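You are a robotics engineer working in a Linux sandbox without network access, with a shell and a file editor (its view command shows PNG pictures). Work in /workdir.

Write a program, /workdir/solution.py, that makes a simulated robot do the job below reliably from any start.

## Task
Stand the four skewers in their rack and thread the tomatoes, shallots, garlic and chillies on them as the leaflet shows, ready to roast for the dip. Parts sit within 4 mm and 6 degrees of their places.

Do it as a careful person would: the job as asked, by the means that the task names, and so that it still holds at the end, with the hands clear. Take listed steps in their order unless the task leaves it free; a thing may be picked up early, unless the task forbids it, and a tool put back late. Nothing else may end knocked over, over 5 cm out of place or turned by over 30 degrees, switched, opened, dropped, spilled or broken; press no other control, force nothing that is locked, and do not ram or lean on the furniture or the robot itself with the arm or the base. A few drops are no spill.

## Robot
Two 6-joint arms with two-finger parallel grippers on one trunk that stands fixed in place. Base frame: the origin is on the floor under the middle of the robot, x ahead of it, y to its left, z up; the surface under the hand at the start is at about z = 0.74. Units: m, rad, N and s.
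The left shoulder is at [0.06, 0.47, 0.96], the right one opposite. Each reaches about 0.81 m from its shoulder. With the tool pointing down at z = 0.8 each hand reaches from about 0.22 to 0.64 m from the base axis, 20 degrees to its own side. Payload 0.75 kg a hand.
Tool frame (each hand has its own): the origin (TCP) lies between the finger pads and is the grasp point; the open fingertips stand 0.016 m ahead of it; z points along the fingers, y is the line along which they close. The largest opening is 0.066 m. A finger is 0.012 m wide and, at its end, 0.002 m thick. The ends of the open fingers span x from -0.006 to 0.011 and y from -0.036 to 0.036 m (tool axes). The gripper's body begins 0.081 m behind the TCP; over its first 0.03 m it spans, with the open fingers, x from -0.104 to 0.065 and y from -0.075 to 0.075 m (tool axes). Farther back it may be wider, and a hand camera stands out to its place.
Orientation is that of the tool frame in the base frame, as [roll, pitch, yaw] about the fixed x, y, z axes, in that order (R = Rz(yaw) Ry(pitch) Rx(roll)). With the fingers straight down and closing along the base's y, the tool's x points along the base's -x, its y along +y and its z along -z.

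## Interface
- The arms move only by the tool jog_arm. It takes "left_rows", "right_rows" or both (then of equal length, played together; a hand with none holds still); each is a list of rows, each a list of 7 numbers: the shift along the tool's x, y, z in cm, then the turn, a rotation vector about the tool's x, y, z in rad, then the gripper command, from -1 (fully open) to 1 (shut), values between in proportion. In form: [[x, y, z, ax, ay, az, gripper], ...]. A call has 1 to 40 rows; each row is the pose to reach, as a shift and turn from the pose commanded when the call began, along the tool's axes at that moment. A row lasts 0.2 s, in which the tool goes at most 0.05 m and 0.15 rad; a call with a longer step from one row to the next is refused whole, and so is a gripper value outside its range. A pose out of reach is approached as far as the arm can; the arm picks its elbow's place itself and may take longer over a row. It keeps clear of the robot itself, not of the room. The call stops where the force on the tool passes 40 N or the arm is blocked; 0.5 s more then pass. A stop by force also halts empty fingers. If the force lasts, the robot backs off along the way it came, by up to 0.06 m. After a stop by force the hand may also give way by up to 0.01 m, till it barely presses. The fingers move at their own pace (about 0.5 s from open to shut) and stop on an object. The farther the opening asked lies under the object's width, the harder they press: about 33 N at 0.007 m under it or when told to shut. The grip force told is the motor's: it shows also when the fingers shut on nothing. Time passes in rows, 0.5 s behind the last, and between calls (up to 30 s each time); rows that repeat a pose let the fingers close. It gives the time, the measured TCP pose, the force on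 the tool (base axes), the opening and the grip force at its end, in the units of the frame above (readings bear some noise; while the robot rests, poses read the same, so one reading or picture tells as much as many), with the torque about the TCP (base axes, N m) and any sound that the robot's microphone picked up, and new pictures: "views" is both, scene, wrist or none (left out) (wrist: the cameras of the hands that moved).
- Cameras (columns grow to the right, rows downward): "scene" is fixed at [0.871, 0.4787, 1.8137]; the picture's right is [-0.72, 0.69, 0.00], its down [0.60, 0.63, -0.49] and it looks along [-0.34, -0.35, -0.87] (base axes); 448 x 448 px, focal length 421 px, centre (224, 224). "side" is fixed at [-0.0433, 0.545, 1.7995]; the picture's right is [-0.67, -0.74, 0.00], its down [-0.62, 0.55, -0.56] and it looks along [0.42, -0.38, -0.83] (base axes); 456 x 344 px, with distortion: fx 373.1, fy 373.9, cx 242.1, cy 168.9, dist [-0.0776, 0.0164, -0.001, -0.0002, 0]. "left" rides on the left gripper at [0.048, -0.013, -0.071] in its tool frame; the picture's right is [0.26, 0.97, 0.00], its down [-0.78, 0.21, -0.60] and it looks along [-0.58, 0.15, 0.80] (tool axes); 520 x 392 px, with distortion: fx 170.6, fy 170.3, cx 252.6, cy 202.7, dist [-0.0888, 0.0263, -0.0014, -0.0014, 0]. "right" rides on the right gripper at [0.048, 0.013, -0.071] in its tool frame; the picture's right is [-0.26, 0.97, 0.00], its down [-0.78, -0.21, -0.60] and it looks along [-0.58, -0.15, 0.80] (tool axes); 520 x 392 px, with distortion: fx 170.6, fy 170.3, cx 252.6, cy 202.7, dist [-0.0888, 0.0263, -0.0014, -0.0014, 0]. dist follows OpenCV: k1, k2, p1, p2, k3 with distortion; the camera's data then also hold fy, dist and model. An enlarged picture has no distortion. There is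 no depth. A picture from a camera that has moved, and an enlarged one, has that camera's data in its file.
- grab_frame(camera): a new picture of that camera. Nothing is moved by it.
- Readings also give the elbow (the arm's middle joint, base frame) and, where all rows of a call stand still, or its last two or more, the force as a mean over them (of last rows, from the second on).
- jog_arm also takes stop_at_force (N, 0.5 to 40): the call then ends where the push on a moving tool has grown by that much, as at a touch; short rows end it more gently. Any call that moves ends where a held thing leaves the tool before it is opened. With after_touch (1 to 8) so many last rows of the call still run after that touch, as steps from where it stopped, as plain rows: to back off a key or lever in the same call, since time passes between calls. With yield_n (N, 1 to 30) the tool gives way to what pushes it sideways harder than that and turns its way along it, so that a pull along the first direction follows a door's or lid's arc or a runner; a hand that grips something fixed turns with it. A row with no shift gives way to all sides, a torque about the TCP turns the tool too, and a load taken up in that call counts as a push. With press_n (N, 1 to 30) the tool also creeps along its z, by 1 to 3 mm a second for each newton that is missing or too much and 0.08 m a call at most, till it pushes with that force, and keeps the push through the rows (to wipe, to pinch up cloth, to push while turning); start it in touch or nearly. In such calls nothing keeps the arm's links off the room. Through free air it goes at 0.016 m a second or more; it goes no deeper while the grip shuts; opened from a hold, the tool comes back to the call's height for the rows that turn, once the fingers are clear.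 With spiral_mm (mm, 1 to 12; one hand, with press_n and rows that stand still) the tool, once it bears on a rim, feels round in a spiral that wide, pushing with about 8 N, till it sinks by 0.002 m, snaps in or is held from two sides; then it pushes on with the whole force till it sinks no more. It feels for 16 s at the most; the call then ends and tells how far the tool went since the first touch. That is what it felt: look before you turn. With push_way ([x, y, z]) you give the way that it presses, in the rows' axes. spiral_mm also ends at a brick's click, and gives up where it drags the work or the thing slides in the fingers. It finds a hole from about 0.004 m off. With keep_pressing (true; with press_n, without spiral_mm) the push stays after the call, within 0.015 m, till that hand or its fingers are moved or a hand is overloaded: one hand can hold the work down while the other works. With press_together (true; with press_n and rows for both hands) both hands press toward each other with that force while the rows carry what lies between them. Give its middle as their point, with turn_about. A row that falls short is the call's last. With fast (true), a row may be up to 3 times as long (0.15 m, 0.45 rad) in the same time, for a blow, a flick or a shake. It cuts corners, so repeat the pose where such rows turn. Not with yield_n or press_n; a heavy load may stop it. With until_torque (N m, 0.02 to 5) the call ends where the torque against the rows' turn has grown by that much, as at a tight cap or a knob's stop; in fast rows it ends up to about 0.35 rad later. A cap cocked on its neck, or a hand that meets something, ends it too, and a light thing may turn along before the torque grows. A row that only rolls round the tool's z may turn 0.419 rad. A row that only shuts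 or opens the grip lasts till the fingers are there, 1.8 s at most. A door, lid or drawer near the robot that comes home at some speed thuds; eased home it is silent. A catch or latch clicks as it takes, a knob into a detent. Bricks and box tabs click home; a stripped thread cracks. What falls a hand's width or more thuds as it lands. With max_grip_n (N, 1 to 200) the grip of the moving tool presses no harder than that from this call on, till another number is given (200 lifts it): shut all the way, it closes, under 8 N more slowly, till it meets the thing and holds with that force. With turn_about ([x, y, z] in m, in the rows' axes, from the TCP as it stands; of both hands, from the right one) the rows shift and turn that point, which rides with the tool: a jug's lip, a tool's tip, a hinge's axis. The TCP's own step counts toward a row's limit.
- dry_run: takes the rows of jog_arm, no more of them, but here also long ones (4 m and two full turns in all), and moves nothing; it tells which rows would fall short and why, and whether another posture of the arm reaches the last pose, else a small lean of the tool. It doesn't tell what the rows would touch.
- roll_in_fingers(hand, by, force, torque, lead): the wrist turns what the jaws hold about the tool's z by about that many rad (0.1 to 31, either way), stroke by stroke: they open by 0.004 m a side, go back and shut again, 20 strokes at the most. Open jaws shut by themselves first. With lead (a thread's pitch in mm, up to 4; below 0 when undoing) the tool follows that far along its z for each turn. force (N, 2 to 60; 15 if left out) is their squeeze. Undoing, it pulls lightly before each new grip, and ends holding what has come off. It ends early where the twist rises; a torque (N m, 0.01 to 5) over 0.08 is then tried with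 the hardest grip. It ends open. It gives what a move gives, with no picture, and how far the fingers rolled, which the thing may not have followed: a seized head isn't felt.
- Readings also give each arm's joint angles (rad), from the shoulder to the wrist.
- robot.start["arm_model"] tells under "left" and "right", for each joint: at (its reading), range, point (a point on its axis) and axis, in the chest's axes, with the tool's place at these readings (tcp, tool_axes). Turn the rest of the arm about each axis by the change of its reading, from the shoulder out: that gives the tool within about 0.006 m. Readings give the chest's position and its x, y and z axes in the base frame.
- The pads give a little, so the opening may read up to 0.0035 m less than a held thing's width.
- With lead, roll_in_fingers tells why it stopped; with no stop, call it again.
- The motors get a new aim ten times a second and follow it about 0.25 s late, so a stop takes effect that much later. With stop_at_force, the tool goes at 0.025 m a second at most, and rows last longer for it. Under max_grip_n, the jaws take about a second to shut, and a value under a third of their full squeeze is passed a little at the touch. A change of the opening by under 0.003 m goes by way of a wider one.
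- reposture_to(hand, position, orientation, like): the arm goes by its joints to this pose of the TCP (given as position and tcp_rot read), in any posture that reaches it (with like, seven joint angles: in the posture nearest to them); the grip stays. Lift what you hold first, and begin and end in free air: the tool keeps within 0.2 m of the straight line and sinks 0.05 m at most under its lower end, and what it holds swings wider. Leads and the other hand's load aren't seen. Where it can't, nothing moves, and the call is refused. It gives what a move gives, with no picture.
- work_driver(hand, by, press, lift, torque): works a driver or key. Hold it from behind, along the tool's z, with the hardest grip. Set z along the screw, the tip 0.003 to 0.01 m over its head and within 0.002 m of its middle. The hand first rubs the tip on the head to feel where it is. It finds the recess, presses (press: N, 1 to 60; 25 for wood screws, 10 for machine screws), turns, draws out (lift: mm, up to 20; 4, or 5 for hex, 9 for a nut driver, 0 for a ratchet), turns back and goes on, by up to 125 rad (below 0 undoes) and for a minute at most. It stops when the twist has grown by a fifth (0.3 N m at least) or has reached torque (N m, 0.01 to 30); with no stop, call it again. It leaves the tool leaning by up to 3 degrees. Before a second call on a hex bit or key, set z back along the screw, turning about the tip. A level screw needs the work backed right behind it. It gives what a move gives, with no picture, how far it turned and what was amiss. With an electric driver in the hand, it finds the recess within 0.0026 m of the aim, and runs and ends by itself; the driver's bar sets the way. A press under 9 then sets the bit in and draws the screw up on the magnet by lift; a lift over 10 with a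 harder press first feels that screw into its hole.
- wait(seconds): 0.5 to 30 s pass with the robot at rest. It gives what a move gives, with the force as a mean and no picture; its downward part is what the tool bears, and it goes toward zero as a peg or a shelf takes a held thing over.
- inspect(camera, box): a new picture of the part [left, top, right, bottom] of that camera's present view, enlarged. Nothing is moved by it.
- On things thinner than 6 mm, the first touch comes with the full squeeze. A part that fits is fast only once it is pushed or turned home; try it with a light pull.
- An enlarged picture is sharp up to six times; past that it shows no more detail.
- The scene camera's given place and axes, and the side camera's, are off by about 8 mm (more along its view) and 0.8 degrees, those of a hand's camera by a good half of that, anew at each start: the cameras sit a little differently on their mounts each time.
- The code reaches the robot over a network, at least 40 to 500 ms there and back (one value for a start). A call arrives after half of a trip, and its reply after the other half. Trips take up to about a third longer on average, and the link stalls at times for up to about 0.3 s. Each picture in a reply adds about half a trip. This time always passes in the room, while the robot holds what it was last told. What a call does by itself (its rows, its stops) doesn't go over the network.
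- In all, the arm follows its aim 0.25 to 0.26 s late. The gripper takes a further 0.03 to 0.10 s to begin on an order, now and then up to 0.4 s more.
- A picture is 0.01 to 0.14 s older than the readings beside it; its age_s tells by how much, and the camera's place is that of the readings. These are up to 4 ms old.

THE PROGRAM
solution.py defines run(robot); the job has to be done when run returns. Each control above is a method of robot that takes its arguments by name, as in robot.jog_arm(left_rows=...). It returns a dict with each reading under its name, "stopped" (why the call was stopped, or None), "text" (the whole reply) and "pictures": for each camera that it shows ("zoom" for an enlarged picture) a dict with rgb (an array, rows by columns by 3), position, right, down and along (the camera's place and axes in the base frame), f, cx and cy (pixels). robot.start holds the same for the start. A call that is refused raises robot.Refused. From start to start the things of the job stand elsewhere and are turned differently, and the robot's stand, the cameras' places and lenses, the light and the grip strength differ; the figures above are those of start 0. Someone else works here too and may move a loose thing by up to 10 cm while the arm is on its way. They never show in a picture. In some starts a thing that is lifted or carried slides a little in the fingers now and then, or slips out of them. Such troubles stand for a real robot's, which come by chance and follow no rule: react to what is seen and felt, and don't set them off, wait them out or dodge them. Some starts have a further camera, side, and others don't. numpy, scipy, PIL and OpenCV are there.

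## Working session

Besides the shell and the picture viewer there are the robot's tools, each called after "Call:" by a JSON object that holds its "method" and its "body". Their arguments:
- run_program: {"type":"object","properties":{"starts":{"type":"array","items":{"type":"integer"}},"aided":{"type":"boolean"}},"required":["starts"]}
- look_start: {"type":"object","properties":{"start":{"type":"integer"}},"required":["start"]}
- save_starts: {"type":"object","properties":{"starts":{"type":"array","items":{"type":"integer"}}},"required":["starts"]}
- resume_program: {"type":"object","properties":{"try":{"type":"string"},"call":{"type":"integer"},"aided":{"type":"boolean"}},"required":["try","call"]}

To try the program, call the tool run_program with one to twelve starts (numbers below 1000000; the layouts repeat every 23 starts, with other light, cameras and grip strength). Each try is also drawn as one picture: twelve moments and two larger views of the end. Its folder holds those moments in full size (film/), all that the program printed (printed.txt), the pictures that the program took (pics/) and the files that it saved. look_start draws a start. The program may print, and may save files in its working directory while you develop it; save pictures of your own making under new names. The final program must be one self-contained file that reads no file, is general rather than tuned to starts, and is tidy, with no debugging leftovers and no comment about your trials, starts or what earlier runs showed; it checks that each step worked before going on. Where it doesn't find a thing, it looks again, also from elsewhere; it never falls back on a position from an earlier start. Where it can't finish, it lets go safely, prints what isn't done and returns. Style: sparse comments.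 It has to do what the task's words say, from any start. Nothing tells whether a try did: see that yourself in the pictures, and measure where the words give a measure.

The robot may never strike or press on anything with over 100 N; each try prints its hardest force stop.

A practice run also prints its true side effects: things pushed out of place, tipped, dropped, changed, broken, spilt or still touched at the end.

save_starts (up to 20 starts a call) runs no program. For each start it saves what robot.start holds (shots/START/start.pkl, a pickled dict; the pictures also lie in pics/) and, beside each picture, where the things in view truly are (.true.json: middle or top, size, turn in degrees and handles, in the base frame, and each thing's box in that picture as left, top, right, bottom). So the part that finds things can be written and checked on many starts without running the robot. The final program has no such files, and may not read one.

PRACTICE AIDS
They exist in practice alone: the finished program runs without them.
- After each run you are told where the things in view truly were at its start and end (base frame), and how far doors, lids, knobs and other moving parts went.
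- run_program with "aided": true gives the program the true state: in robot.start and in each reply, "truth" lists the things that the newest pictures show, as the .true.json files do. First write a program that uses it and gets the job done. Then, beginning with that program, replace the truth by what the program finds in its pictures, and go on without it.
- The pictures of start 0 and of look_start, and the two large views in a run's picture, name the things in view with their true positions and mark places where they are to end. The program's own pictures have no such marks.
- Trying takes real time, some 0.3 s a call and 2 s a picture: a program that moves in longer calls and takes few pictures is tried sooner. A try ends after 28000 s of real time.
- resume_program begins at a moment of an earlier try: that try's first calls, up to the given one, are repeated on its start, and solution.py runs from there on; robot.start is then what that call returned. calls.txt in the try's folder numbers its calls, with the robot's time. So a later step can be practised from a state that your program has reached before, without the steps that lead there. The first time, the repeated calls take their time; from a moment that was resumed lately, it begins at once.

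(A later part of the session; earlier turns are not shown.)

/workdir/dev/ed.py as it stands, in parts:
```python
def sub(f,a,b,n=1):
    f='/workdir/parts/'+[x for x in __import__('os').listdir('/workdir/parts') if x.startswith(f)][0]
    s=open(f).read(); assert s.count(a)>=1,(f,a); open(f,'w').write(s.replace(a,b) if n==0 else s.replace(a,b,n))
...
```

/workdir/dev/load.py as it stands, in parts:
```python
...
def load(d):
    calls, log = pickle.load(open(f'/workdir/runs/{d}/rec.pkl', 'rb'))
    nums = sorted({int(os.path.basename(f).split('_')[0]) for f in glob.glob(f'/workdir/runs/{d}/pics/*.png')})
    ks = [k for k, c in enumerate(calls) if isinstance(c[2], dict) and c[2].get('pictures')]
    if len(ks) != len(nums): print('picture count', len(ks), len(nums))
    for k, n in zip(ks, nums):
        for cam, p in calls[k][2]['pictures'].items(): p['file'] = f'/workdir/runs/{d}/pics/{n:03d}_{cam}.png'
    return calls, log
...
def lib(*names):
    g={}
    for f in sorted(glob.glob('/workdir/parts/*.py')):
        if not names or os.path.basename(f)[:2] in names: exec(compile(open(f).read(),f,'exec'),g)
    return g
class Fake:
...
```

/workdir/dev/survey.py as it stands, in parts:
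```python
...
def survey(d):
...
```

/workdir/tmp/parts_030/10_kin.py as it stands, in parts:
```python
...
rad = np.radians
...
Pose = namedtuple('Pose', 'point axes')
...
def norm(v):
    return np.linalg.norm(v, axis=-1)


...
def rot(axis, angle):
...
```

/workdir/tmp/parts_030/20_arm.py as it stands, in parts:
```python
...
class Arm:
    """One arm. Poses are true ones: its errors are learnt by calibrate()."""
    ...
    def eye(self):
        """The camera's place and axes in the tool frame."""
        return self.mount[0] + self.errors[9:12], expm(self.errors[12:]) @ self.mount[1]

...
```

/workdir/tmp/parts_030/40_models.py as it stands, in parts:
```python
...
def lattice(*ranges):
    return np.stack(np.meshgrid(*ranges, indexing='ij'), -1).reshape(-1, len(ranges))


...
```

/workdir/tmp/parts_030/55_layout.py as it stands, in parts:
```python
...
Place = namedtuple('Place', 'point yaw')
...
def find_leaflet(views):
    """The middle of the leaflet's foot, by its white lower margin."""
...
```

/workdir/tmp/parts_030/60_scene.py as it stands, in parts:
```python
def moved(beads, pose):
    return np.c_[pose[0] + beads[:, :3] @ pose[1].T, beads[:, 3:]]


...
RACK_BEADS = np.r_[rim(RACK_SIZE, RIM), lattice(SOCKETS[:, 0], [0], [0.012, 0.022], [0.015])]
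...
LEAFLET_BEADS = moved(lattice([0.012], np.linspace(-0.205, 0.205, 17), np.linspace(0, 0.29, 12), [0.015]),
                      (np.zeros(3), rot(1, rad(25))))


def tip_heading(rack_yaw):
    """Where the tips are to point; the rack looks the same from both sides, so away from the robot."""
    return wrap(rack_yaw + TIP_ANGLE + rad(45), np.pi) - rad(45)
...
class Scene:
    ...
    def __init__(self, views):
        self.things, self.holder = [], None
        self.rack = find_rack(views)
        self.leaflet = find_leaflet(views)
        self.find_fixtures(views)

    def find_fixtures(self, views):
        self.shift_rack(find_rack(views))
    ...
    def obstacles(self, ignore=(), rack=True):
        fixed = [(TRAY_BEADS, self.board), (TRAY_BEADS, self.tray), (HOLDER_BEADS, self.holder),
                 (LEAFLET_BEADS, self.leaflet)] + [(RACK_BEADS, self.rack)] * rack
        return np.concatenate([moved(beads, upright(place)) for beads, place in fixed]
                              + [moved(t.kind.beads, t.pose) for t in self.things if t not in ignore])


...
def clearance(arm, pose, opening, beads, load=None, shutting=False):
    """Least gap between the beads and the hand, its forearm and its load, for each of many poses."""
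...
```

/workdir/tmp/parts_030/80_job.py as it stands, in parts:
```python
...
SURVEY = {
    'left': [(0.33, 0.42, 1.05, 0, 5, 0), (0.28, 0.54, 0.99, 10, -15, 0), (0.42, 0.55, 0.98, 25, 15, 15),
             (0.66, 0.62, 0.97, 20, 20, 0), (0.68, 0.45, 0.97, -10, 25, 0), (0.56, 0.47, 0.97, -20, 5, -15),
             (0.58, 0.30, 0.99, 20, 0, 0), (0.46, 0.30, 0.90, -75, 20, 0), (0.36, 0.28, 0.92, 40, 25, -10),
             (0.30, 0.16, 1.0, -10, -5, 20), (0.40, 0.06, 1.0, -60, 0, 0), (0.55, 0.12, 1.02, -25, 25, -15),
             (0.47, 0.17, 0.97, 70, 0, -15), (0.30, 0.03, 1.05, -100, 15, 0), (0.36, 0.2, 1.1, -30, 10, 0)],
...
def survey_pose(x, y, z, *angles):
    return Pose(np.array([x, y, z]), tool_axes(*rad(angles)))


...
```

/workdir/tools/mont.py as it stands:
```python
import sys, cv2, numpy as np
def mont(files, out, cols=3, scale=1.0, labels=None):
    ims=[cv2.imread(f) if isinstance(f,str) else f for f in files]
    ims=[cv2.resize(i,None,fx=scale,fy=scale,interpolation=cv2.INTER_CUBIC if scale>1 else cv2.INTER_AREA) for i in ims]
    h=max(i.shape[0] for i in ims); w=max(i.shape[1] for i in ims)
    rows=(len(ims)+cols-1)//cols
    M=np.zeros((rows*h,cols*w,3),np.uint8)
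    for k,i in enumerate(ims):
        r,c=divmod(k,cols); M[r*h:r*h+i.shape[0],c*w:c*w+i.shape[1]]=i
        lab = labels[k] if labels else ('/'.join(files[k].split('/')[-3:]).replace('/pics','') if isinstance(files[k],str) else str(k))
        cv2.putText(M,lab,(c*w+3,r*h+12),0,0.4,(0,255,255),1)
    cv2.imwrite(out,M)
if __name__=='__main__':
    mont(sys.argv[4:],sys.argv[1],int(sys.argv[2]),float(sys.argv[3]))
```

View /workdir/tmp/corner.png

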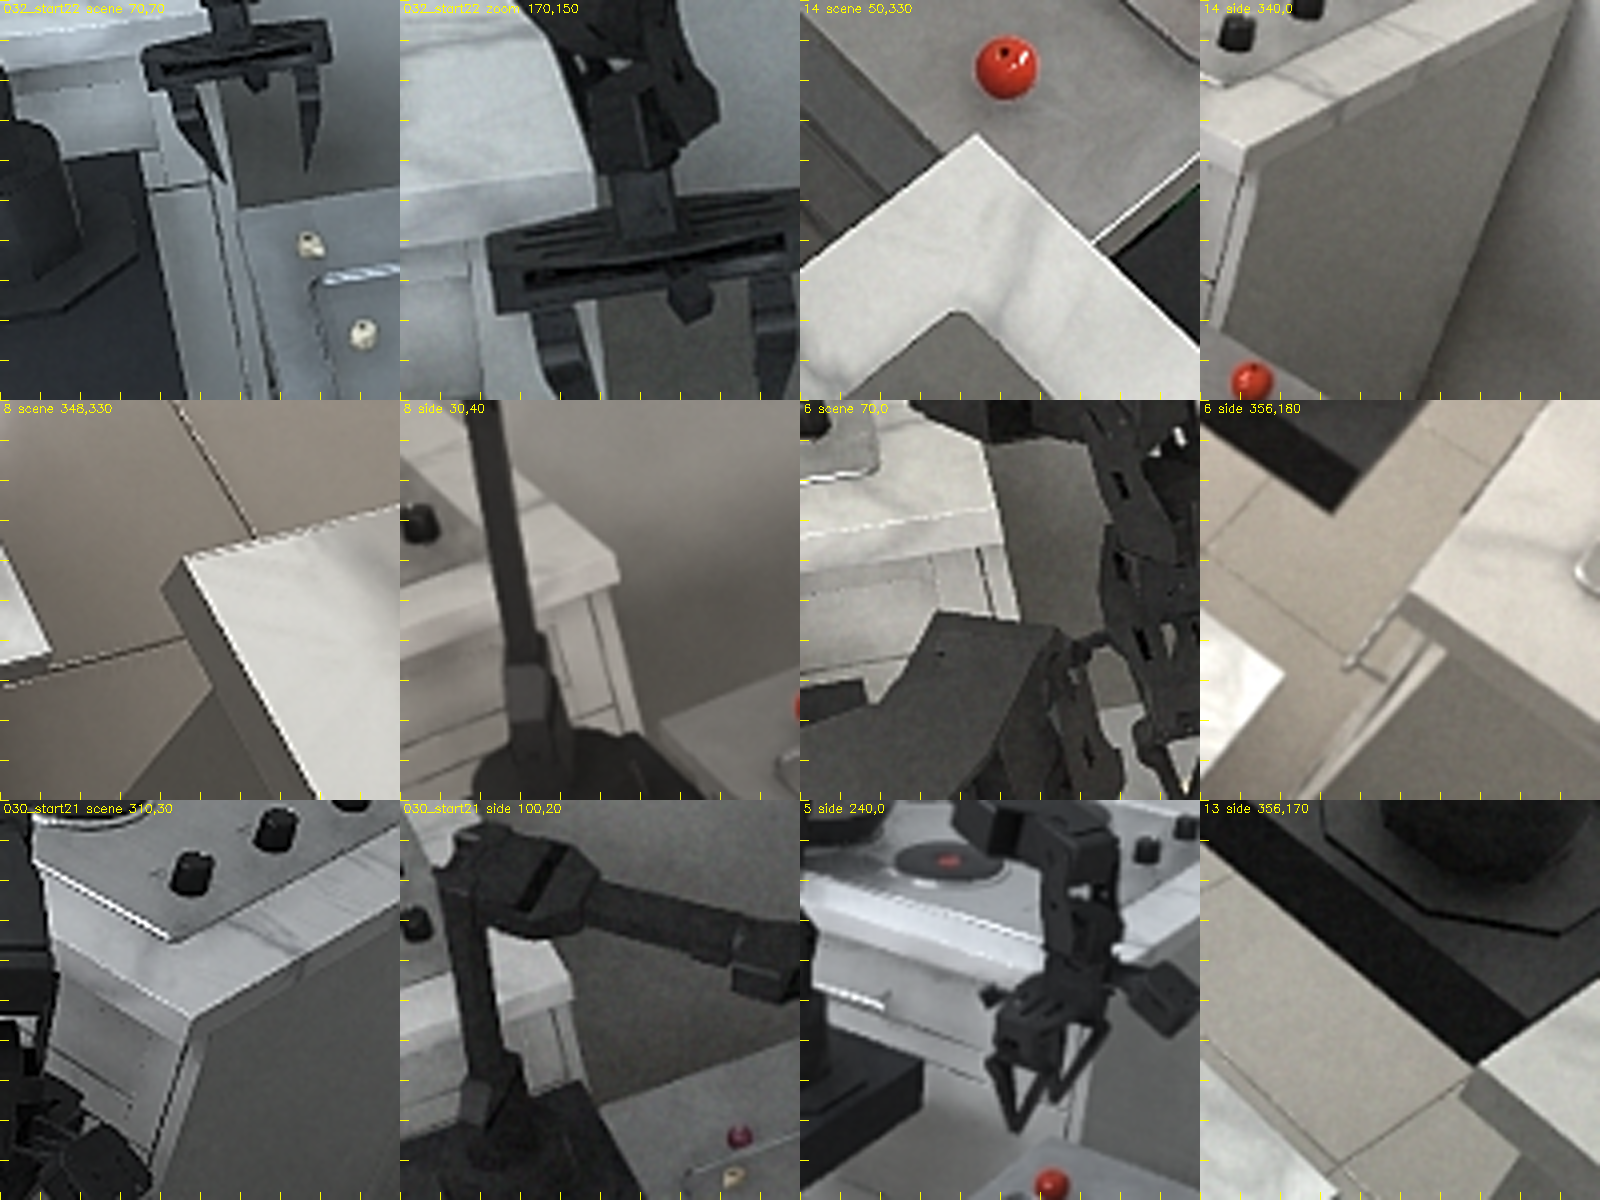

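```bash
cd /workdir; cat > tmp/t51.py <<'E'
import json, numpy as np, cv2, glob
def ray(f,u,v):
    c=json.load(open(f.replace('.png','.json')))
    K=np.array([[c['f'],0,c['cx']],[0,c.get('fy',c['f']),c['cy']],[0,0,1]])
    x,y=cv2.undistortPoints(np.array([[[u,v]]],float),K,np.array(c.get('dist',[0,0,0,0,0]),float))[0,0]
    d=x*np.array(c['right'])+y*np.array(c['down'])+np.array(c['along'])
    return np.array(c['position']),d/np.linalg.norm(d)
def tri(*rs):
    A=sum(np.eye(3)-np.outer(d,d) for p,d in rs); b=sum((np.eye(3)-np.outer(d,d))@p for p,d in rs)
    x=np.linalg.solve(A,b); return x.round(3),[round(float(np.linalg.norm(np.cross(x-p,d))),3) for p,d in rs]
def at(r,z): return (r[0]+r[1]*(z-r[0][2])/r[1][2]).round(3)
for d,a,b in [('shots/14',(94,363.25),(351.75,37)),('shots/8',(394.25,369.25),(83.75,78.75)),('shots/6',(119.25,26.75),(409,227.5)),('runs/030_start21',(358,84.5),(142.5,62.5))]:
    print(d,tri(ray(d+'/pics/000_scene.png',*a),ray(d+'/pics/000_side.png',*b)))
print(22,at(ray('runs/032_start22/pics/543_zoom.png',218.5,192.5),0.9))
print(13,at(ray('shots/13/pics/000_side.png',356+274/4,170+266/4),0.9))
for s in range(20):
    t=json.load(open(glob.glob('shots/%d/pics/000_scene*.true.json'%s)[0]))
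    t=t if isinstance(t,list) else t.get('things',t)
    print(s,[(x['name'][:8],[round(v,3) for v in (x.get('middle') or x.get('top') or x.get('centre'))[:2]],x.get('turn',x.get('yaw'))) for x in t if any(k in x['name'] for k in ('table','tray','board','leaf','counter','hob'))])
E
python tmp/t51.py 2>&1 | cut -c1-260
```

```text
shots/14 (array([0.271, 0.621, 0.908]), [0.011, 0.011])
shots/8 (array([0.249, 0.777, 0.9  ]), [0.004, 0.004])
shots/6 (array([0.314, 0.683, 0.918]), [0.002, 0.002])
runs/030_start21 (array([0.207, 0.676, 0.91 ]), [0.007, 0.007])
22 [0.226 0.681 0.9  ]
13 [0.281 0.628 0.9  ]
0 []
1 []
2 []
3 []
4 []
5 []
6 []
7 []
8 []
9 []
10 []
11 []
12 []
13 []
14 []
15 []
16 []
17 []
18 []
19 []
```

```bash
cd /workdir; python - <<'E'
import json,glob
t=json.load(open(glob.glob('shots/14/pics/000_scene*.true.json')[0]))
print(type(t), (list(t)[:5] if isinstance(t,dict) else t[0]))
L=t if isinstance(t,list) else [v for v in t.values() if isinstance(v,list)][0]
print([x.get('name') for x in L])
E
cat dev/survey.py | head -40; sed -n 1,200p parts/55_layout.py
```

```text
<class 'dict'> ['time_s', 'things']
['skewer rack', 'skewer', 'skewer', 'skewer', 'skewer', 'small tomato', 'small tomato', 'small tomato', 'small tomato', 'shallot', 'shallot', 'shallot', 'shallot', 'garlic clove', 'garlic clove', 'garlic clove']
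"""Offline re-run of the survey of recorded runs."""
import sys,time; sys.path.insert(0,'/workdir/dev')
from load import *
G=lib(); G['note']=lambda *a:None; G['LOG']=[]; globals().update({k:v for k,v in G.items() if not k.startswith('__')})
def survey(d):
    calls,log=load(d); rb=Fake(calls); arms={h:Arm(rb,h) for h in('left','right')}; A=list(arms.values())
    views={};tips={}
    for h,a in arms.items():
        if d.startswith('011'):
            ks=[l[2] for l in log if l[1]=='survey' and l[0]==h]; cs=[l[2] for l in log if l[1]=='fing' and l[0]==h]
        else:
            ks=[k for k,c in enumerate(calls) if c[0]=='grab_frame' and c[1]['camera']==h][:12]; cs=[k for k,c in enumerate(calls) if c[0]=='inspect' and c[1]['camera']==h][:4]
        views[a]=[view_of(G,arms,calls,k,h) for k in ks]; a.white=grey_point(views[a]); tips[a]=fingertips([view_of(G,arms,calls,k,h) for k in cs])
    groups,axes=calibrate(A,views,tips); places=adjust(A,groups,tips); sc=Scene(sum(views.values(),[]))
    kinds=[g[0].kind for g in groups]; places=adjust(A,groups,tips,[sc.resting_height(k,p) for k,p in zip(kinds,places)])
    return calls,A,views,sc,groups,kinds,places,axes
if __name__=='__main__':
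  for d in sys.argv[1:]:
    t0=time.time(); calls,A,views,sc,groups,kinds,places,axes=survey(d)
    both=sum(len({s.view.arm for s in g})==2 for g in groups)
    T=calls[0][2].get('truth',[]); e=[]
    for k,p in zip(kinds,places):
        ts=[np.array(t['centre']) for t in T if k.name in t['name'] and norm(np.array(t['centre'])-p)<0.03]
        if ts: e.append(p-ts[0])
    e=np.array(e)*1000
    print(d,[kinds.count(k) for k in KINDS],'rays',sum(map(len,groups)),'both',both,'off',e.mean(0).round(1) if len(e) else '','sd',e.std(0).round(1) if len(e) else '','%.0fs'%(time.time()-t0))


CELL = 0.003
GRID = plane(np.arange(0.15, 0.85, CELL), np.arange(-0.65, 0.85, CELL))
Place = namedtuple('Place', 'point yaw')


def plan_view(views, height, feature):
    """A map of some feature of the pictures, as it lies at that height."""
    points = GRID + height * UP
    total, weights = np.zeros((2,) + GRID.shape[:2])
    for view in views:
        weight = view.sees(points) * (view.point[2] - height) ** 2 / norm(points - view.point) ** 6
        weight *= (points - view.point) @ view.axes[:, 2] > 0.03
        rgb = view.sample(view.project(points))
        total += weight * feature(*chroma(rgb, view.arm.white), rgb.mean(-1) / np.median(view.rgb[:200]))
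        weights += weight
    return (total / (weights + 1e-3)).astype(np.float32)


def match(image, template, angles, allowed=True):
    """Where a template, given as a function of its own x and y, fits a map best."""
    steps = np.arange(-75, 76) * CELL
    offsets = plane(steps, steps)
    best = -np.inf, None
    for angle in angles:
        kernel = template((offsets @ rot(2, angle))[..., :2]).astype(np.float32)
        scores = cv2.filter2D(image, -1, kernel, borderType=cv2.BORDER_CONSTANT) * allowed
        if scores.max() > best[0]:
            best = scores.max(), Place(GRID[np.unravel_index(scores.argmax(), scores.shape)] + TABLE * UP, angle)
    return best


def outside(points, size):
    """Distance of points outside a centred rectangle; negative within."""
    gaps = np.abs(points[..., :2]) - size / 2
    return norm(np.maximum(gaps, 0)) + np.minimum(gaps.max(-1), 0)


def band(size, inner, outer):
    def template(points):
        gap = outside(points, size)
        plus = (gap > inner[0]) & (gap <= inner[1])
        minus = (gap > outer[0]) & (gap <= outer[1]) & ~plus
        return plus / plus.sum() - minus / minus.sum()
    return template


def beyond(place, size, points):
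    return outside((points - place.point) @ rot(2, place.yaw), size)


def find_rack(views):
    dark = plan_view(views, TABLE + RIM / 2, lambda a, b, light: ramp(light, 0.6, 0.4) * is_grey(a, b, light))
    score, place = match(dark, band(RACK_SIZE, (-0.05, 0), (0, 0.02)), rad(np.arange(0, 180, 3)))
    result = fit(views, [RACK_PLATE], place.point, rot(2, place.yaw), [0.004, 0.004, 0.001, 0.002, 0.002, 0.03])
    if score < 0.4 or result.score < 0.4:
        raise Trouble('the rack was not found')
    return Place(result.point, yaw_of(result.axes))


def find_trays(views):
    """The wooden board and the steel tray."""
    def lines(a, b, light):
        return np.minimum(norm(np.stack(np.gradient(np.log(light + 0.1)), -1)), 0.1) * 10

    angles = rad(np.arange(-90, 90))
    wood = plan_view(views, TABLE + RIM / 2, is_wood)
    score, board = match(wood, band(TRAY_SIZE, (-0.05, 0), (0, 0.02)), angles[::2])
    edges = plan_view(views, TABLE + RIM / 2, lines)
    clear = beyond(board, TRAY_SIZE, GRID) > 0.12
    other, tray = match(edges, band(TRAY_SIZE, (-0.009, 0.001), (-0.03, 0.015)), angles, clear)
    if score < 0.4 or other < 0.12:
        raise Trouble('the board or the tray was not found')
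    point, axes = fit(views, [BOARD], board.point, rot(2, board.yaw), [0.003, 0.003, 0.0005, 0.001, 0.001, 0.02])[:2]
    return Place(np.r_[point[:2], TABLE], yaw_of(axes)), tray


def find_holder(views, board):
    """The skewers' holder, by their grey guards against the wood."""
    def guards(points):
        gaps = norm(points[..., None, :] - SLOTS[:, :2]).min(-1)
        return (gaps < 0.011) / (gaps < 0.011).sum() - 0.5 * (gaps < 0.024) / (gaps < 0.024).sum()

    def steel(a, b, light):
        return is_grey(a, b, light) * ramp(light, 0.4, 0.6)

    grey = plan_view(views, TABLE + PLATE + SKEWER.guard, steel)
    angles = board.yaw + np.pi / 2 + rad(np.arange(-12, 13, 2))
    score, holder = match(grey, guards, angles, beyond(board, TRAY_SIZE, GRID) < -0.06)
    return holder if score > 0.1 else None


def skewer_marks(views, scene):
    """Places where a stray skewer may be: its handle shows off the board, and its steel on it."""
    wood, marks, peaks = beyond(scene.board, TRAY_SIZE, GRID), 0, []
    for colour, where in ((is_brown, wood > 0.008), (is_grey, wood < -0.008)):
        image = plan_view(views, TABLE + RIM, colour) * where
        marks += cv2.GaussianBlur(image, (0, 0), 1.5) - 1.5 * cv2.GaussianBlur(image, (0, 0), 7)
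    marks *= on_table(GRID) & (GRID[..., 1] > -0.55)
    for thing in scene.things:
        marks *= norm(GRID - thing.point * [1, 1, 0]) > {TOMATO: 0.028, SKEWER: 0.035}.get(thing.kind, 0.012)
    while len(peaks) < 5 and marks.max() > 0.05:
        peak = GRID[np.unravel_index(marks.argmax(), marks.shape)]
        note('  peak', peak, marks.max())  # dev
        marks *= norm(GRID - peak) > 0.04
        peaks.append(peak + scene.floor(peak) * UP)
    return peaks


def find_leaflet(views):
    """The middle of the leaflet's foot, by its white lower margin."""
    def margin(points):
        along = np.abs(points[..., 1]) < LEAFLET[1] / 2
        plus = along & (np.abs(points[..., 0] - 0.009) < 0.009)
        minus = ~plus & (outside(points - [0.009, 0], np.array([0.018, LEAFLET[1]])) < 0.02) & (points[..., 0] < 0.018)
        return plus / plus.sum() - minus / minus.sum()

    paper = plan_view(views, TABLE, lambda a, b, light: np.log(np.maximum(light, 0.95)))
    return match(paper, margin, rad(np.arange(-24, 25, 2)), (GRID[..., 0] > 0.6) & (np.abs(GRID[..., 1]) < 0.35))[1]
```

```bash
cd /workdir; grep -n "def on_table" -A4 parts/*.py; grep -n "^TRAY_SIZE\|TRAY_SIZE =" parts/*.py; ls runs | grep -E "^(019|022|024|016|015)" | tr '\n' ' '; cat > tmp/t52.py <<'E'
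import sys; sys.path.insert(0,'/workdir/dev')
from survey import *
import pickle
from multiprocessing import Pool
def one(d):
    try:
        calls,A,views,sc,groups,kinds,places,axes=survey(d)
    except Exception as e:
        return d,None
    return d,(sc.tray.point,sc.tray.yaw,sc.board.point,sc.board.yaw,sc.leaflet.point,sc.leaflet.yaw,sc.front,np.array(places),[k.name for k in kinds])
if __name__=='__main__':
    R=dict(Pool(4).map(one,sys.argv[1:]))
    pickle.dump(R,open('tmp/t52.pkl','wb'))
    for d,r in R.items():
        if r: print(d,'tray',r[0][:2].round(3),round(np.degrees(r[1])),'board',r[2][:2].round(3),round(np.degrees(r[3])),'leaf',r[4][:2].round(3),round(np.degrees(r[5])),'front %.3f'%r[6],'ymax',r[7][r[7][:,1].argmax()][:2].round(3))
        else: print(d,None)
E
nproc; timeout 560 python tmp/t52.py 019_start6 019_start8 019_start13 022_start37 2>&1 | tail
```

```text
parts/50_calib.py:8:def on_table(point):
parts/50_calib.py-9-    return (np.abs(point[..., :2] - [0.515, 0.09]) < [0.315, 0.71]).all(-1)
parts/50_calib.py-10-
parts/50_calib.py-11-
parts/50_calib.py-12-def sightings(view, kinds=KINDS):
015_start0 015_start14 015_start3 015_start5 016_start1 016_start2 016_start3 016_start4 016_start6 016_start7 019_start10 019_start11 019_start12 019_start13 019_start15 019_start16 019_start2 019_start3 019_start6 019_start7 019_start8 019_start9 022_start17 022_start18 022_start19 022_start23 022_start24 022_start26 022_start27 022_start28 022_start30 022_start37 022_start38 022_start39 024_start40 024_start41 024_start42 024_start46 024_start47 024_start48 024_start49 024_start50 024_start51 024_start52 024_start53 024_start54 2
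019_start6 None
019_start8 None
019_start13 None
022_start37 None
```

```bash
cd /workdir; ls runs/022_start37 runs/030_start22 | head -30; cat dev/load.py | head -50; timeout 300 python dev/survey.py 022_start37 2>&1 | tail -5; head -30 runs/022_start37/log.txt | cut -c1-200
```

```text
runs/022_start37:
calls.txt
film
film.png
log.txt
pics
printed.txt
rec.pkl
solution.py

runs/030_start22:
calls.txt
film
film.png
pics
printed.txt
solution.py
import pickle, cv2, numpy as np, glob, os
np.set_printoptions(precision=4, suppress=True, linewidth=200)
def load(d):
    calls, log = pickle.load(open(f'/workdir/runs/{d}/rec.pkl', 'rb'))
    nums = sorted({int(os.path.basename(f).split('_')[0]) for f in glob.glob(f'/workdir/runs/{d}/pics/*.png')})
    ks = [k for k, c in enumerate(calls) if isinstance(c[2], dict) and c[2].get('pictures')]
    if len(ks) != len(nums): print('picture count', len(ks), len(nums))
    for k, n in zip(ks, nums):
        for cam, p in calls[k][2]['pictures'].items(): p['file'] = f'/workdir/runs/{d}/pics/{n:03d}_{cam}.png'
    return calls, log
def picture(calls, k, cam=None):
    ps = calls[k][2]['pictures']; cam = cam or list(ps)[0]
    p = dict(ps[cam]); p['rgb'] = cv2.imread(p['file'])[..., ::-1].copy(); return p
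def lib(*names):
    g={}
    for f in sorted(glob.glob('/workdir/parts/*.py')):
        if not names or os.path.basename(f)[:2] in names: exec(compile(open(f).read(),f,'exec'),g)
    return g
class Fake:
    def __init__(s,calls):
        s.start=dict(calls[0][2]); s.start['pictures']={c:picture(calls,0,c) for c in ('left','right')}
def view_of(G,arms,calls,k,side):
    a=arms[side]
    j=k
    while side+'_grip_width' not in calls[j][2]: j-=1
    a.read(calls[j][2]); return G['View'](a,picture(calls,k))
                                                              ~~~~~~^^^
  File "/workdir/dev/survey.py", line 14, in survey
    groups,axes=calibrate(A,views,tips); places=adjust(A,groups,tips); sc=Scene(sum(views.values(),[]))
    ^^^^^^^^^^^
ValueError: too many values to unpack (expected 2)
70   slot [0.6 1.0]
70   slot [0.49 0.935]
70   slot [0.5 1.0]
70   slot [0.5 0.967]
70 stock [4, 4, 4, 4, 4] [0.5 0.5 0.7 0.8 0.9 1.0 1.0 1.0 2.7 3.2 3.2 3.3 3.5 3.7 3.8 3.8 3.9 3.9 3.9 3.9 4.0 4.0 4.0 4.0]
70 survey 16 [2, 2]
70   drag cost 7.6
70 rack [0.47 0.000207 0.739] -88.6 [0.406 -0.0164 0.739] -107.5 1
70 chilli [0.349 -0.13 0.749] None right 0.198 indirect 4.4 101.2
72     ~spot chilli 0.90/90 (1.0 1.0) x1.000 [-0.1 -0.2 -1.3] [0.1 0.6 0.2]
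74     ~spot chilli 0.00/88 (0.0 0.1) x1.000 [0.9 0.3 0] [0 0 0.1]
74 TROUBLE a chilli is not where it was
78 found chilli [0.395 -0.0811 0.75]
78   drag cost 7.6
78 rack [0.47 0.000207 0.739] -88.6 [0.42 0.0141 0.739] -104.6 1
78 chilli [0.395 -0.0811 0.75] None right 0 indirect 4.4 142.3
80     ~spot chilli 0.94/88 (1.0 1.0) x1.002 [0.4 1.3 -2.4] [0.2 0.0 115.9]
80   drag cost 7.6
80 rack [0.47 0.000207 0.739] -88.6 [0.42 0.0141 0.739] -104.6 1
80 chilli [0.396 -0.0797 0.748] None right 0.169 indirect 5.1 149.2
82     ~spot chilli 0.93/88 (1.0 1.0) x1.001 [0 0 -0.2] [-0.3 0.1 -0.1]
84     ~spot chilli 0.87/84 (0.9 1.0) x1.004 [-0.2 -0.2 0.2] [0 0 0.1]
87   shut -0.275 15.2 17.7 [-0.9 -1.8 0.8]
88     ~grasp chilli 0.92/60 (1.0 0.9) x1.003 [0 -0.1 0] [0.6 -1.2 1.3]
92     ~load chilli 0.95/59 (1.0 0.9) x1.005 [0.3 0.1 -0.4] [-1.2 -0.7 -0.1]
96   drag cost 6.1
96 rack [0.47 0.000207 0.739] -88.6 [0.42 0.0141 0.739] -104.6 0
98     ~rack 0.90/263 (1.0 0.9) x1.000 [-0.8 -0.1 0.3] [0.1 -0.1 0.1]
102   rack grip right [0.0335 0.000272 0.0319] 28.9
104   drawn [-1.0 1.3 3.0]
```

```bash
cd /workdir; grep -n "def calibrate" -A40 parts/50_calib.py | grep -n "return"; grep -n "calibrate(" -B6 -A10 parts/80_job.py | head -50
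```

```text
2:145-    """Learns the arms' errors from the vegetables seen in many postures; returns their sightings."""
32:175-    return exact
91-            arm.resync()
92-        self.park(self.arms[1])
93-        views, tips = {}, {}
94-        for arm in self.arms:
95-            views[arm], close = self.tour(arm, 0, shift)
96-            arm.white, tips[arm] = grey_point(views[arm]), fingertips(close)
97:        groups = calibrate(self.arms, views, tips)
98-        places = adjust(self.arms, groups, tips)
99-        views = sum(views.values(), [])
100-        scene = Scene(views)
101-        adjust(self.arms, groups, tips, [scene.resting_height(g[0].kind, p) for g, p in zip(groups, places)])
102-        for view in views:
103-            view.place()
104-        self.scene = scene
105-        self.take_stock(views)
106-        note('survey', len(groups), [len(t) for t in tips.values()])  # dev
107-        LOG.append(('cal', [a.errors.copy() for a in self.arms], [(t.kind.name, t.pose) for t in scene.things], scene.rack))  # dev
```

```bash
cd /workdir; sed -i 's/groups,axes=calibrate(A,views,tips);/groups=calibrate(A,views,tips); axes=None;/' dev/survey.py; timeout 570 python tmp/t52.py 019_start6 019_start8 019_start13 022_start37 019_start2 019_start3 019_start7 019_start9 019_start10 019_start11 019_start12 019_start15 019_start16 022_start17 022_start18 022_start19 022_start23 022_start24 022_start27 022_start28 2>&1 | grep -v "picture count" | tail -22
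```

```text
019_start6 tray [0.504 0.373] 0 board [ 0.512 -0.282] -2 leaf [0.744 0.139] 2 front 0.334 ymax [0.599 0.592]
019_start8 tray [0.459 0.469] 0 board [ 0.456 -0.171] 0 leaf [0.711 0.079] -6 front 0.285 ymax [0.581 0.688]
019_start13 tray [0.51  0.319] 0 board [ 0.487 -0.335] -2 leaf [0.771 0.031] 4 front 0.312 ymax [0.473 0.519]
022_start37 tray [0.462 0.322] 1 board [ 0.463 -0.335] 2 leaf [ 0.711 -0.074] -2 front 0.289 ymax [0.38 0.54]
019_start2 tray [0.456 0.328] 1 board [ 0.483 -0.307] 8 leaf [ 0.723 -0.08 ] -4 front 0.284 ymax [0.465 0.539]
019_start3 tray [0.465 0.37 ] 0 board [ 0.45  -0.309] -3 leaf [ 0.705 -0.071] 10 front 0.273 ymax [0.426 0.559]
019_start7 tray [0.516 0.421] 0 board [ 0.515 -0.203] -1 leaf [0.762 0.031] -2 front 0.343 ymax [0.767 0.612]
019_start9 tray [0.456 0.37 ] 0 board [ 0.452 -0.271] -1 leaf [ 0.714 -0.047] -2 front 0.281 ymax [0.568 0.573]
019_start10 tray [0.546 0.334] -1 board [ 0.551 -0.303] -6 leaf [0.801 0.049] -2 front 0.369 ymax [0.594 0.496]
019_start11 tray [0.405 0.376] 0 board [ 0.429 -0.308] 0 leaf [0.675 0.019] -2 front 0.235 ymax [0.517 0.569]
019_start12 tray [0.501 0.37 ] 0 board [ 0.508 -0.309] 5 leaf [0.75  0.004] -8 front 0.327 ymax [0.693 0.531]
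019_start15 tray [0.462 0.325] 0 board [ 0.479 -0.322] -2 leaf [0.738 0.031] 4 front 0.292 ymax [0.545 0.524]
019_start16 tray [0.459 0.466] 0 board [ 0.467 -0.207] 9 leaf [0.705 0.184] 2 front 0.278 ymax [0.514 0.637]
022_start17 tray [0.453 0.424] 0 board [ 0.436 -0.231] -4 leaf [0.72  0.184] 10 front 0.258 ymax [0.358 0.599]
022_start18 tray [0.459 0.472] 0 board [ 0.448 -0.15 ] 0 leaf [0.711 0.244] -4 front 0.278 ymax [0.447 0.677]
022_start19 tray [0.453 0.319] 0 board [ 0.457 -0.351] 1 leaf [ 0.708 -0.104] 14 front 0.283 ymax [0.398 0.542]
022_start23 tray [0.456 0.373] 0 board [ 0.455 -0.261] -3 leaf [ 0.723 -0.032] 6 front 0.279 ymax [0.615 0.573]
022_start24 tray [0.459 0.421] 0 board [ 0.446 -0.209] 0 leaf [0.72  0.076] 0 front 0.275 ymax [0.532 0.641]
022_start27 tray [0.462 0.37 ] 0 board [ 0.461 -0.272] 0 leaf [ 0.735 -0.023] -10 front 0.291 ymax [0.407 0.57 ]
022_start28 tray [0.513 0.421] 0 board [ 0.507 -0.213] 2 leaf [0.774 0.076] 2 front 0.332 ymax [0.586 0.577]
```

```bash
cd /workdir; cat dev/ed.py; cat dev/build.sh; head -5 runs/030_start22/calls.txt | cut -c1-250; grep -i -n "stop" runs/030_start22/calls.txt | grep -v stop_at_force | head -5 | cut -c1-300; sed -n 1,135p parts/80_job.py
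```

```text
def sub(f,a,b,n=1):
    f='/workdir/parts/'+[x for x in __import__('os').listdir('/workdir/parts') if x.startswith(f)][0]
    s=open(f).read(); assert s.count(a)>=1,(f,a); open(f,'w').write(s.replace(a,b) if n==0 else s.replace(a,b,n))
def swap(f,start,end,b):
    f='/workdir/parts/'+[x for x in __import__('os').listdir('/workdir/parts') if x.startswith(f)][0]
    s=open(f).read(); i=s.index(start); j=s.index(end,i+1) if end else len(s); open(f,'w').write(s[:i]+b+s[j:])
#!/bin/bash
cd /workdir
if [ "$1" = final ]; then cat parts/*.py | grep -v '# dev$' > solution.py; else cat parts/*.py dev/rec.py > solution.py; fi
python -c "import solution" && wc -l solution.py
1 0.8 s reposture_to
2 1.6 s reposture_to
3 4.6 s jog_arm
4 6.7 s jog_arm
5 6.8 s grab_frame


# Tool poses of the tour over the table: x, y, z, azimuth, tilt, lean.
SURVEY = {
    'left': [(0.33, 0.42, 1.05, 0, 5, 0), (0.28, 0.54, 0.99, 10, -15, 0), (0.42, 0.55, 0.98, 25, 15, 15),
             (0.66, 0.62, 0.97, 20, 20, 0), (0.68, 0.45, 0.97, -10, 25, 0), (0.56, 0.47, 0.97, -20, 5, -15),
             (0.58, 0.30, 0.99, 20, 0, 0), (0.46, 0.30, 0.90, -75, 20, 0), (0.36, 0.28, 0.92, 40, 25, -10),
             (0.30, 0.16, 1.0, -10, -5, 20), (0.40, 0.06, 1.0, -60, 0, 0), (0.55, 0.12, 1.02, -25, 25, -15),
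             (0.47, 0.17, 0.97, 70, 0, -15), (0.30, 0.03, 1.05, -100, 15, 0), (0.36, 0.2, 1.1, -30, 10, 0)],
    'right': [(0.33, -0.42, 1.05, 0, 5, 0), (0.28, -0.34, 0.99, 0, -15, 0), (0.42, -0.55, 1.0, 30, 15, -15),
              (0.66, -0.40, 1.01, -10, 25, 0), (0.56, -0.42, 1.02, 20, 5, 15), (0.56, -0.25, 1.03, 70, 10, 0),
              (0.36, -0.28, 1.0, -10, 15, 15), (0.30, -0.16, 1.0, 10, -5, -20), (0.40, -0.06, 1.0, 70, 0, 0),
              (0.52, -0.05, 1.02, 45, 30, 15), (0.33, 0.04, 0.97, 100, 20, 0), (0.41, 0.09, 1.0, 60, 35, -10),
              (0.28, 0.0, 0.93, 20, 15, 20), (0.36, -0.1, 1.1, 40, 15, 0)]}
# What a load was taken up for; limit is the most effort at which it still goes straight to its socket.
Errand = namedtuple('Errand', 'socket limit keep_off side')
UPRIGHT = np.cos(rad(7))
MOST_STEPS, MOST_MISHAPS, MOST_FETCHES = 250, 25, 14


def survey_pose(x, y, z, *angles):
    return Pose(np.array([x, y, z]), tool_axes(*rad(angles)))


def parking(arm):
    return Pose(np.array([0.25, arm.base[1], 1.08]), tool_axes(0.0, 0.0))


def tip_of(skewer):
    return skewer.point + SKEWER.length * skewer.pose.axes[:, 2]


def turn_between(first, second):
    return norm(logm(first.T @ second))


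class Cook:
    """The two arms, and what they can see and do."""

    def __init__(self, robot):
        self.arms = [Arm(robot, side) for side in ('left', 'right')]
        self.scene = self.active = None
        self.safe_height = 0.0
        self.rack_seen = self.scene_seen = True

    # Moving about

    def travel(self, arm, pose, opening=None):
        if self.active not in (None, arm):
            self.park(self.active)
        self.active, self.safe_height = arm, pose.point[2]
        if opening is not None:
            arm.opening = min(opening, WIDEST)
        if self.scene:
            arm.follow(route(self.scene, arm, pose, max(arm.opening, arm.width)))
        else:
            arm.follow(np.linspace(arm.q, arm.joints(*pose), 4)[1:])

    def park(self, arm):
        self.travel(arm, parking(arm))
        self.active = None

    def rise(self, arm):
        arm.move(*raised(arm, arm.pose(), max(self.safe_height, arm.pose().point[2] + 0.005), 0.15), step=0.015)

    def release(self, arm):
        arm.holds(None, None)
        arm.set_opening(arm.width + 0.014)
        self.rise(arm)

    def look_from_above(self, arm, point, height, near=None, insistence=8, sights=(-UP,)):
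        pose = vantage(self.scene, arm, point, height, arm.joints(*near) if near else arm.q, insistence, sights)
        self.travel(arm, pose, None if arm.load else WIDEST)

    # Taking stock

    def tour(self, arm, lowest, shift):
        views, close = [], []
        for k, pose in enumerate(SURVEY[arm.side]):
            pose = raised(arm, survey_pose(*pose), lowest)
            shifted = Pose(pose.point + shift, pose.axes)
            self.travel(arm, shifted if arm.spare(*shifted) > 0.15 else pose, None if arm.load else WIDEST)
            views.append(arm.look())
            if k % 4 == 0 and not self.scene:
                close.append(arm.look(carry(arm.pose(), (FINGERTIP, np.eye(3))).point, 0.08))
        return views, close

    def survey(self, shift):
        """Calibrates the arms and finds everything."""
        for arm in self.arms:
            arm.resync()
        self.park(self.arms[1])
        views, tips = {}, {}
        for arm in self.arms:
            views[arm], close = self.tour(arm, 0, shift)
            arm.white, tips[arm] = grey_point(views[arm]), fingertips(close)
        groups = calibrate(self.arms, views, tips)
        places = adjust(self.arms, groups, tips)
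        views = sum(views.values(), [])
        scene = Scene(views)
        adjust(self.arms, groups, tips, [scene.resting_height(g[0].kind, p) for g, p in zip(groups, places)])
        for view in views:
            view.place()
        self.scene = scene
        self.take_stock(views)
        note('survey', len(groups), [len(t) for t in tips.values()])  # dev
        LOG.append(('cal', [a.errors.copy() for a in self.arms], [(t.kind.name, t.pose) for t in scene.things], scene.rack))  # dev

    def take_stock(self, views=None):
        """Finds the rack and all loose things afresh."""
        scene = self.scene
        shift = 0.025 * heading(self.arms[0].reply['clock'])
        views = views or [view for arm in self.arms for view in self.tour(arm, 0.98, shift)[0]]
        scene.find_fixtures(views)
        scene.things = scene.mounted() + [arm.load for arm in self.arms if arm.load]
        seen = [s for view in views for s in self.strays(view, KINDS)]
        found = []
        for group in cluster(seen, np.array([ground(s) for s in seen]), 0.015, 1):
            point = np.median([ground(s) for s in group[:4]], 0)
            result = fit_piece([s.view for s in group[:4]], group[0].kind, point, [0.003] * 3 + [0.01] * 3)
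            found.append((result.score * min(len(group), 4), Thing(group[0].kind, *result[:2])))
        for slot in moved(SLOTS, upright(scene.holder)) + PLATE * UP:
            near = sorted(views, key=lambda view: norm(view.point - slot))[:4]
            result = fit(near, SKEWER.parts[:2], slot, np.eye(3), [0.003, 0.003, 0.001, 0.01, 0.01, 1e-4])
            note('  slot', result.scores)  # dev
            found.append((result.scores[1], Thing(SKEWER, *result[:2])))
        for evidence, thing in sorted(found, key=lambda pair: -pair[0]):
            if scene.lacks(thing.kind) and evidence > 0.55 and all(norm(t.point - thing.point) > 0.014
                                                                   for t in scene.things):
                scene.things.append(thing)
        for point in skewer_marks(views, scene) if scene.lacks(SKEWER) else ():
            if scene.lacks(SKEWER):
                self.spot_stray(point)
        self.rack_seen = self.scene_seen = True
        note('stock', [len(scene.loose(k)) for k in (SKEWER, *KINDS)], np.array(sorted(e for e, _ in found)))  # dev
```

```bash
cd /workdir; cat > tmp/edit23.py <<'E'
import sys; sys.path.insert(0,'/workdir/dev')
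from ed import *
sub('60',"""                      (np.zeros(3), rot(1, rad(25))))
""","""                      (np.zeros(3), rot(1, rad(25))))
# The kitchen counter beside the table, from its top corner; that corner as reckoned from the tray.
COUNTER_BEADS = np.array([-0.017, 0.017, -0.017, 0.032]) + 0.035 * lattice(-np.arange(5), np.arange(4), -np.arange(4), [0])
COUNTER_CORNER = np.array([-0.195, 0.305, 0.17])
""")
sub('60',"""        self.leaflet = find_leaflet(views)
        self.find_fixtures(views)
""","""        self.leaflet = find_leaflet(views)
        self.find_fixtures(views)
        self.counter = Place(self.tray.point + COUNTER_CORNER, 0.0)
""")
sub('60',"""                 (LEAFLET_BEADS, self.leaflet)] + [(RACK_BEADS, self.rack)] * rack""",
"""                 (LEAFLET_BEADS, self.leaflet), (COUNTER_BEADS, self.counter)] + [(RACK_BEADS, self.rack)] * rack""")
E
python tmp/edit23.py; grep -n "^def lattice" -A4 parts/*.py; grep -n "def pose" -A12 parts/20_arm.py; grep -n "def read" -A14 parts/20_arm.py; awk 'length>120' parts/60_scene.py
```

```text
parts/40_models.py:32:def lattice(*ranges):
parts/40_models.py-33-    return np.stack(np.meshgrid(*ranges, indexing='ij'), -1).reshape(-1, len(ranges))
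parts/40_models.py-34-
parts/40_models.py-35-
parts/40_models.py-36-def plane(xs, ys):
55:    def pose(self, q=None):
56-        point, axes = forward((self.q if q is None else q) + self.errors[:6])
57-        return Pose(point + self.base + self.errors[6:9], axes)
58-
59-    def joints(self, point, axes):
60-        return inverse(point - self.base - self.errors[6:9], axes) - self.errors[:6]
61-
62-    def eye(self):
63-        """The camera's place and axes in the tool frame."""
64-        return self.mount[0] + self.errors[9:12], expm(self.errors[12:]) @ self.mount[1]
65-
66-    def spare(self, point, axes):
67-        """How far the pose lies inside the joint ranges; 1 is comfortable, 0 the limit."""
39:    def read(self, reply):
40-        self.reply = reply
41-        axes = Rotation.from_euler('xyz', reply[self.side + '_tcp_rot']).as_matrix()
42-        self.q = inverse(np.array(reply[self.side + '_position']) - self.base, axes)
43-        self.width = reply[self.side + '_grip_width']
44-        self.holds(self.load, self.hold)
45-
46-    def holds(self, thing, hold):
47-        self.load, self.hold = thing, hold
48-        if thing:
49-            thing.pose = carry(self.pose(), hold)
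50-
51-    def lose(self):
52-        self.load.lost = True
53-        self.holds(None, None)
COUNTER_BEADS = np.array([-0.017, 0.017, -0.017, 0.032]) + 0.035 * lattice(-np.arange(5), np.arange(4), -np.arange(4), [0])
```

```bash
cd /workdir; cat > tmp/edit24.py <<'E'
import sys; sys.path.insert(0,'/workdir/dev')
from ed import *
sub('60',"""COUNTER_BEADS = np.array([-0.017, 0.017, -0.017, 0.032]) + 0.035 * lattice(-np.arange(5), np.arange(4), -np.arange(4), [0])""",
"""COUNTER_BEADS = lattice(*[way * np.arange(0.017, 0.16, 0.035) for way in (-1, 1, -1)], [0.032])""")
E
python tmp/edit24.py; cat > tmp/t53.py <<'E'
import sys; sys.path.insert(0,'/workdir/dev')
from load import *
G=lib(); globals().update({k:v for k,v in G.items() if not k.startswith('__')})
R=pickle.load(open('/workdir/tmp/t52.pkl','rb'))
for d,r in R.items():
    calls,log=pickle.load(open(f'/workdir/runs/{d}/rec.pkl','rb'))
    class F: start=dict(calls[0][2])
    rb=Fake(load(d)[0]); a=Arm(rb,'left')
    beads=moved(COUNTER_BEADS,(r[0]+COUNTER_CORNER,np.eye(3)))
    ks=[k for k,c in enumerate(calls) if isinstance(c[2],dict) and 'left_position' in c[2] and c[2]['left_position'][1]>0.4]
    P=np.array([calls[k][2]['left_position'] for k in ks]); A=Rotation.from_euler('xyz',[calls[k][2]['left_tcp_rot'] for k in ks]).as_matrix()
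    far=beads+[0,5,0,0]
    g=clearance(a,Pose(P,A),0.066,beads); g0=clearance(a,Pose(P,A),0.066,far)
    g=np.where(g<g0-1e-6,g,1); j=g.argmin()
    print(d,'%.3f'%g[j],ks[j],P[j].round(2))
# the stop of start 22
a.errors[:]=0
beads=moved(COUNTER_BEADS,(np.array([0.456,0.37,0.74])+COUNTER_CORNER,np.eye(3)))
for x in (0.31,0.293,0.276):
    print(x,clearance(a,Pose(np.array([[x,0.586,0.822]]),Rotation.from_euler('xyz',[[-3.088,-0.164,-1.471]]).as_matrix()),0.066,beads))
# survey poses against the nearest counter
for tray in ([0.55,0.32,0.74],[0.505,0.32,0.74],[0.55,0.37,0.74]):
    beads=moved(COUNTER_BEADS,(np.array(tray)+COUNTER_CORNER,np.eye(3)))
    ps=[survey_pose(*p) for p in SURVEY['left'][:5]]
    print(tray,clearance(a,Pose(np.array([p.point for p in ps]),np.array([p.axes for p in ps])),0.066,beads))
E
python tmp/t53.py | grep -v "picture count"
```

```text
019_start6 0.068 598 [0.41 0.51 0.8 ]
019_start8 0.048 471 [0.37 0.67 0.83]
019_start13 0.039 426 [0.47 0.52 0.79]
022_start37 0.027 230 [0.38 0.54 0.81]
019_start2 0.031 241 [0.32 0.52 0.83]
019_start3 0.047 489 [0.39 0.59 0.82]
019_start7 1.000 4 [0.33 0.42 1.05]
019_start9 0.066 549 [0.33 0.5  0.82]
019_start10 0.069 346 [0.38 0.43 0.83]
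019_start11 0.025 381 [0.32 0.57 0.8 ]
019_start12 0.021 457 [0.3  0.52 0.81]
019_start15 0.033 209 [0.38 0.54 0.83]
019_start16 1.000 4 [0.33 0.42 1.05]
022_start17 0.046 255 [0.37 0.63 0.83]
022_start18 0.020 487 [0.29 0.67 0.79]
022_start19 0.059 324 [0.4  0.54 0.79]
022_start23 0.017 254 [0.32 0.55 0.83]
022_start24 -0.010 408 [0.32 0.67 0.82]
022_start27 0.062 242 [0.4  0.57 0.81]
022_start28 0.009 311 [0.36 0.62 0.83]
0.31 [-0.0057]
0.293 [-0.0226]
0.276 [-0.0378]
[0.55, 0.32, 0.74] [0.1992 0.1423 0.2102 0.2603 0.2529]
[0.505, 0.32, 0.74] [0.1992 0.1423 0.2102 0.2603 0.2529]
[0.55, 0.37, 0.74] [0.1992 0.1423 0.2102 0.2603 0.2529]
```

```bash
cd /workdir; python tools/mont.py tmp/wood.png 2 1.8 shots/12/pics/000_scene.png shots/12/pics/000_side.png
```

```text
(no output)
```

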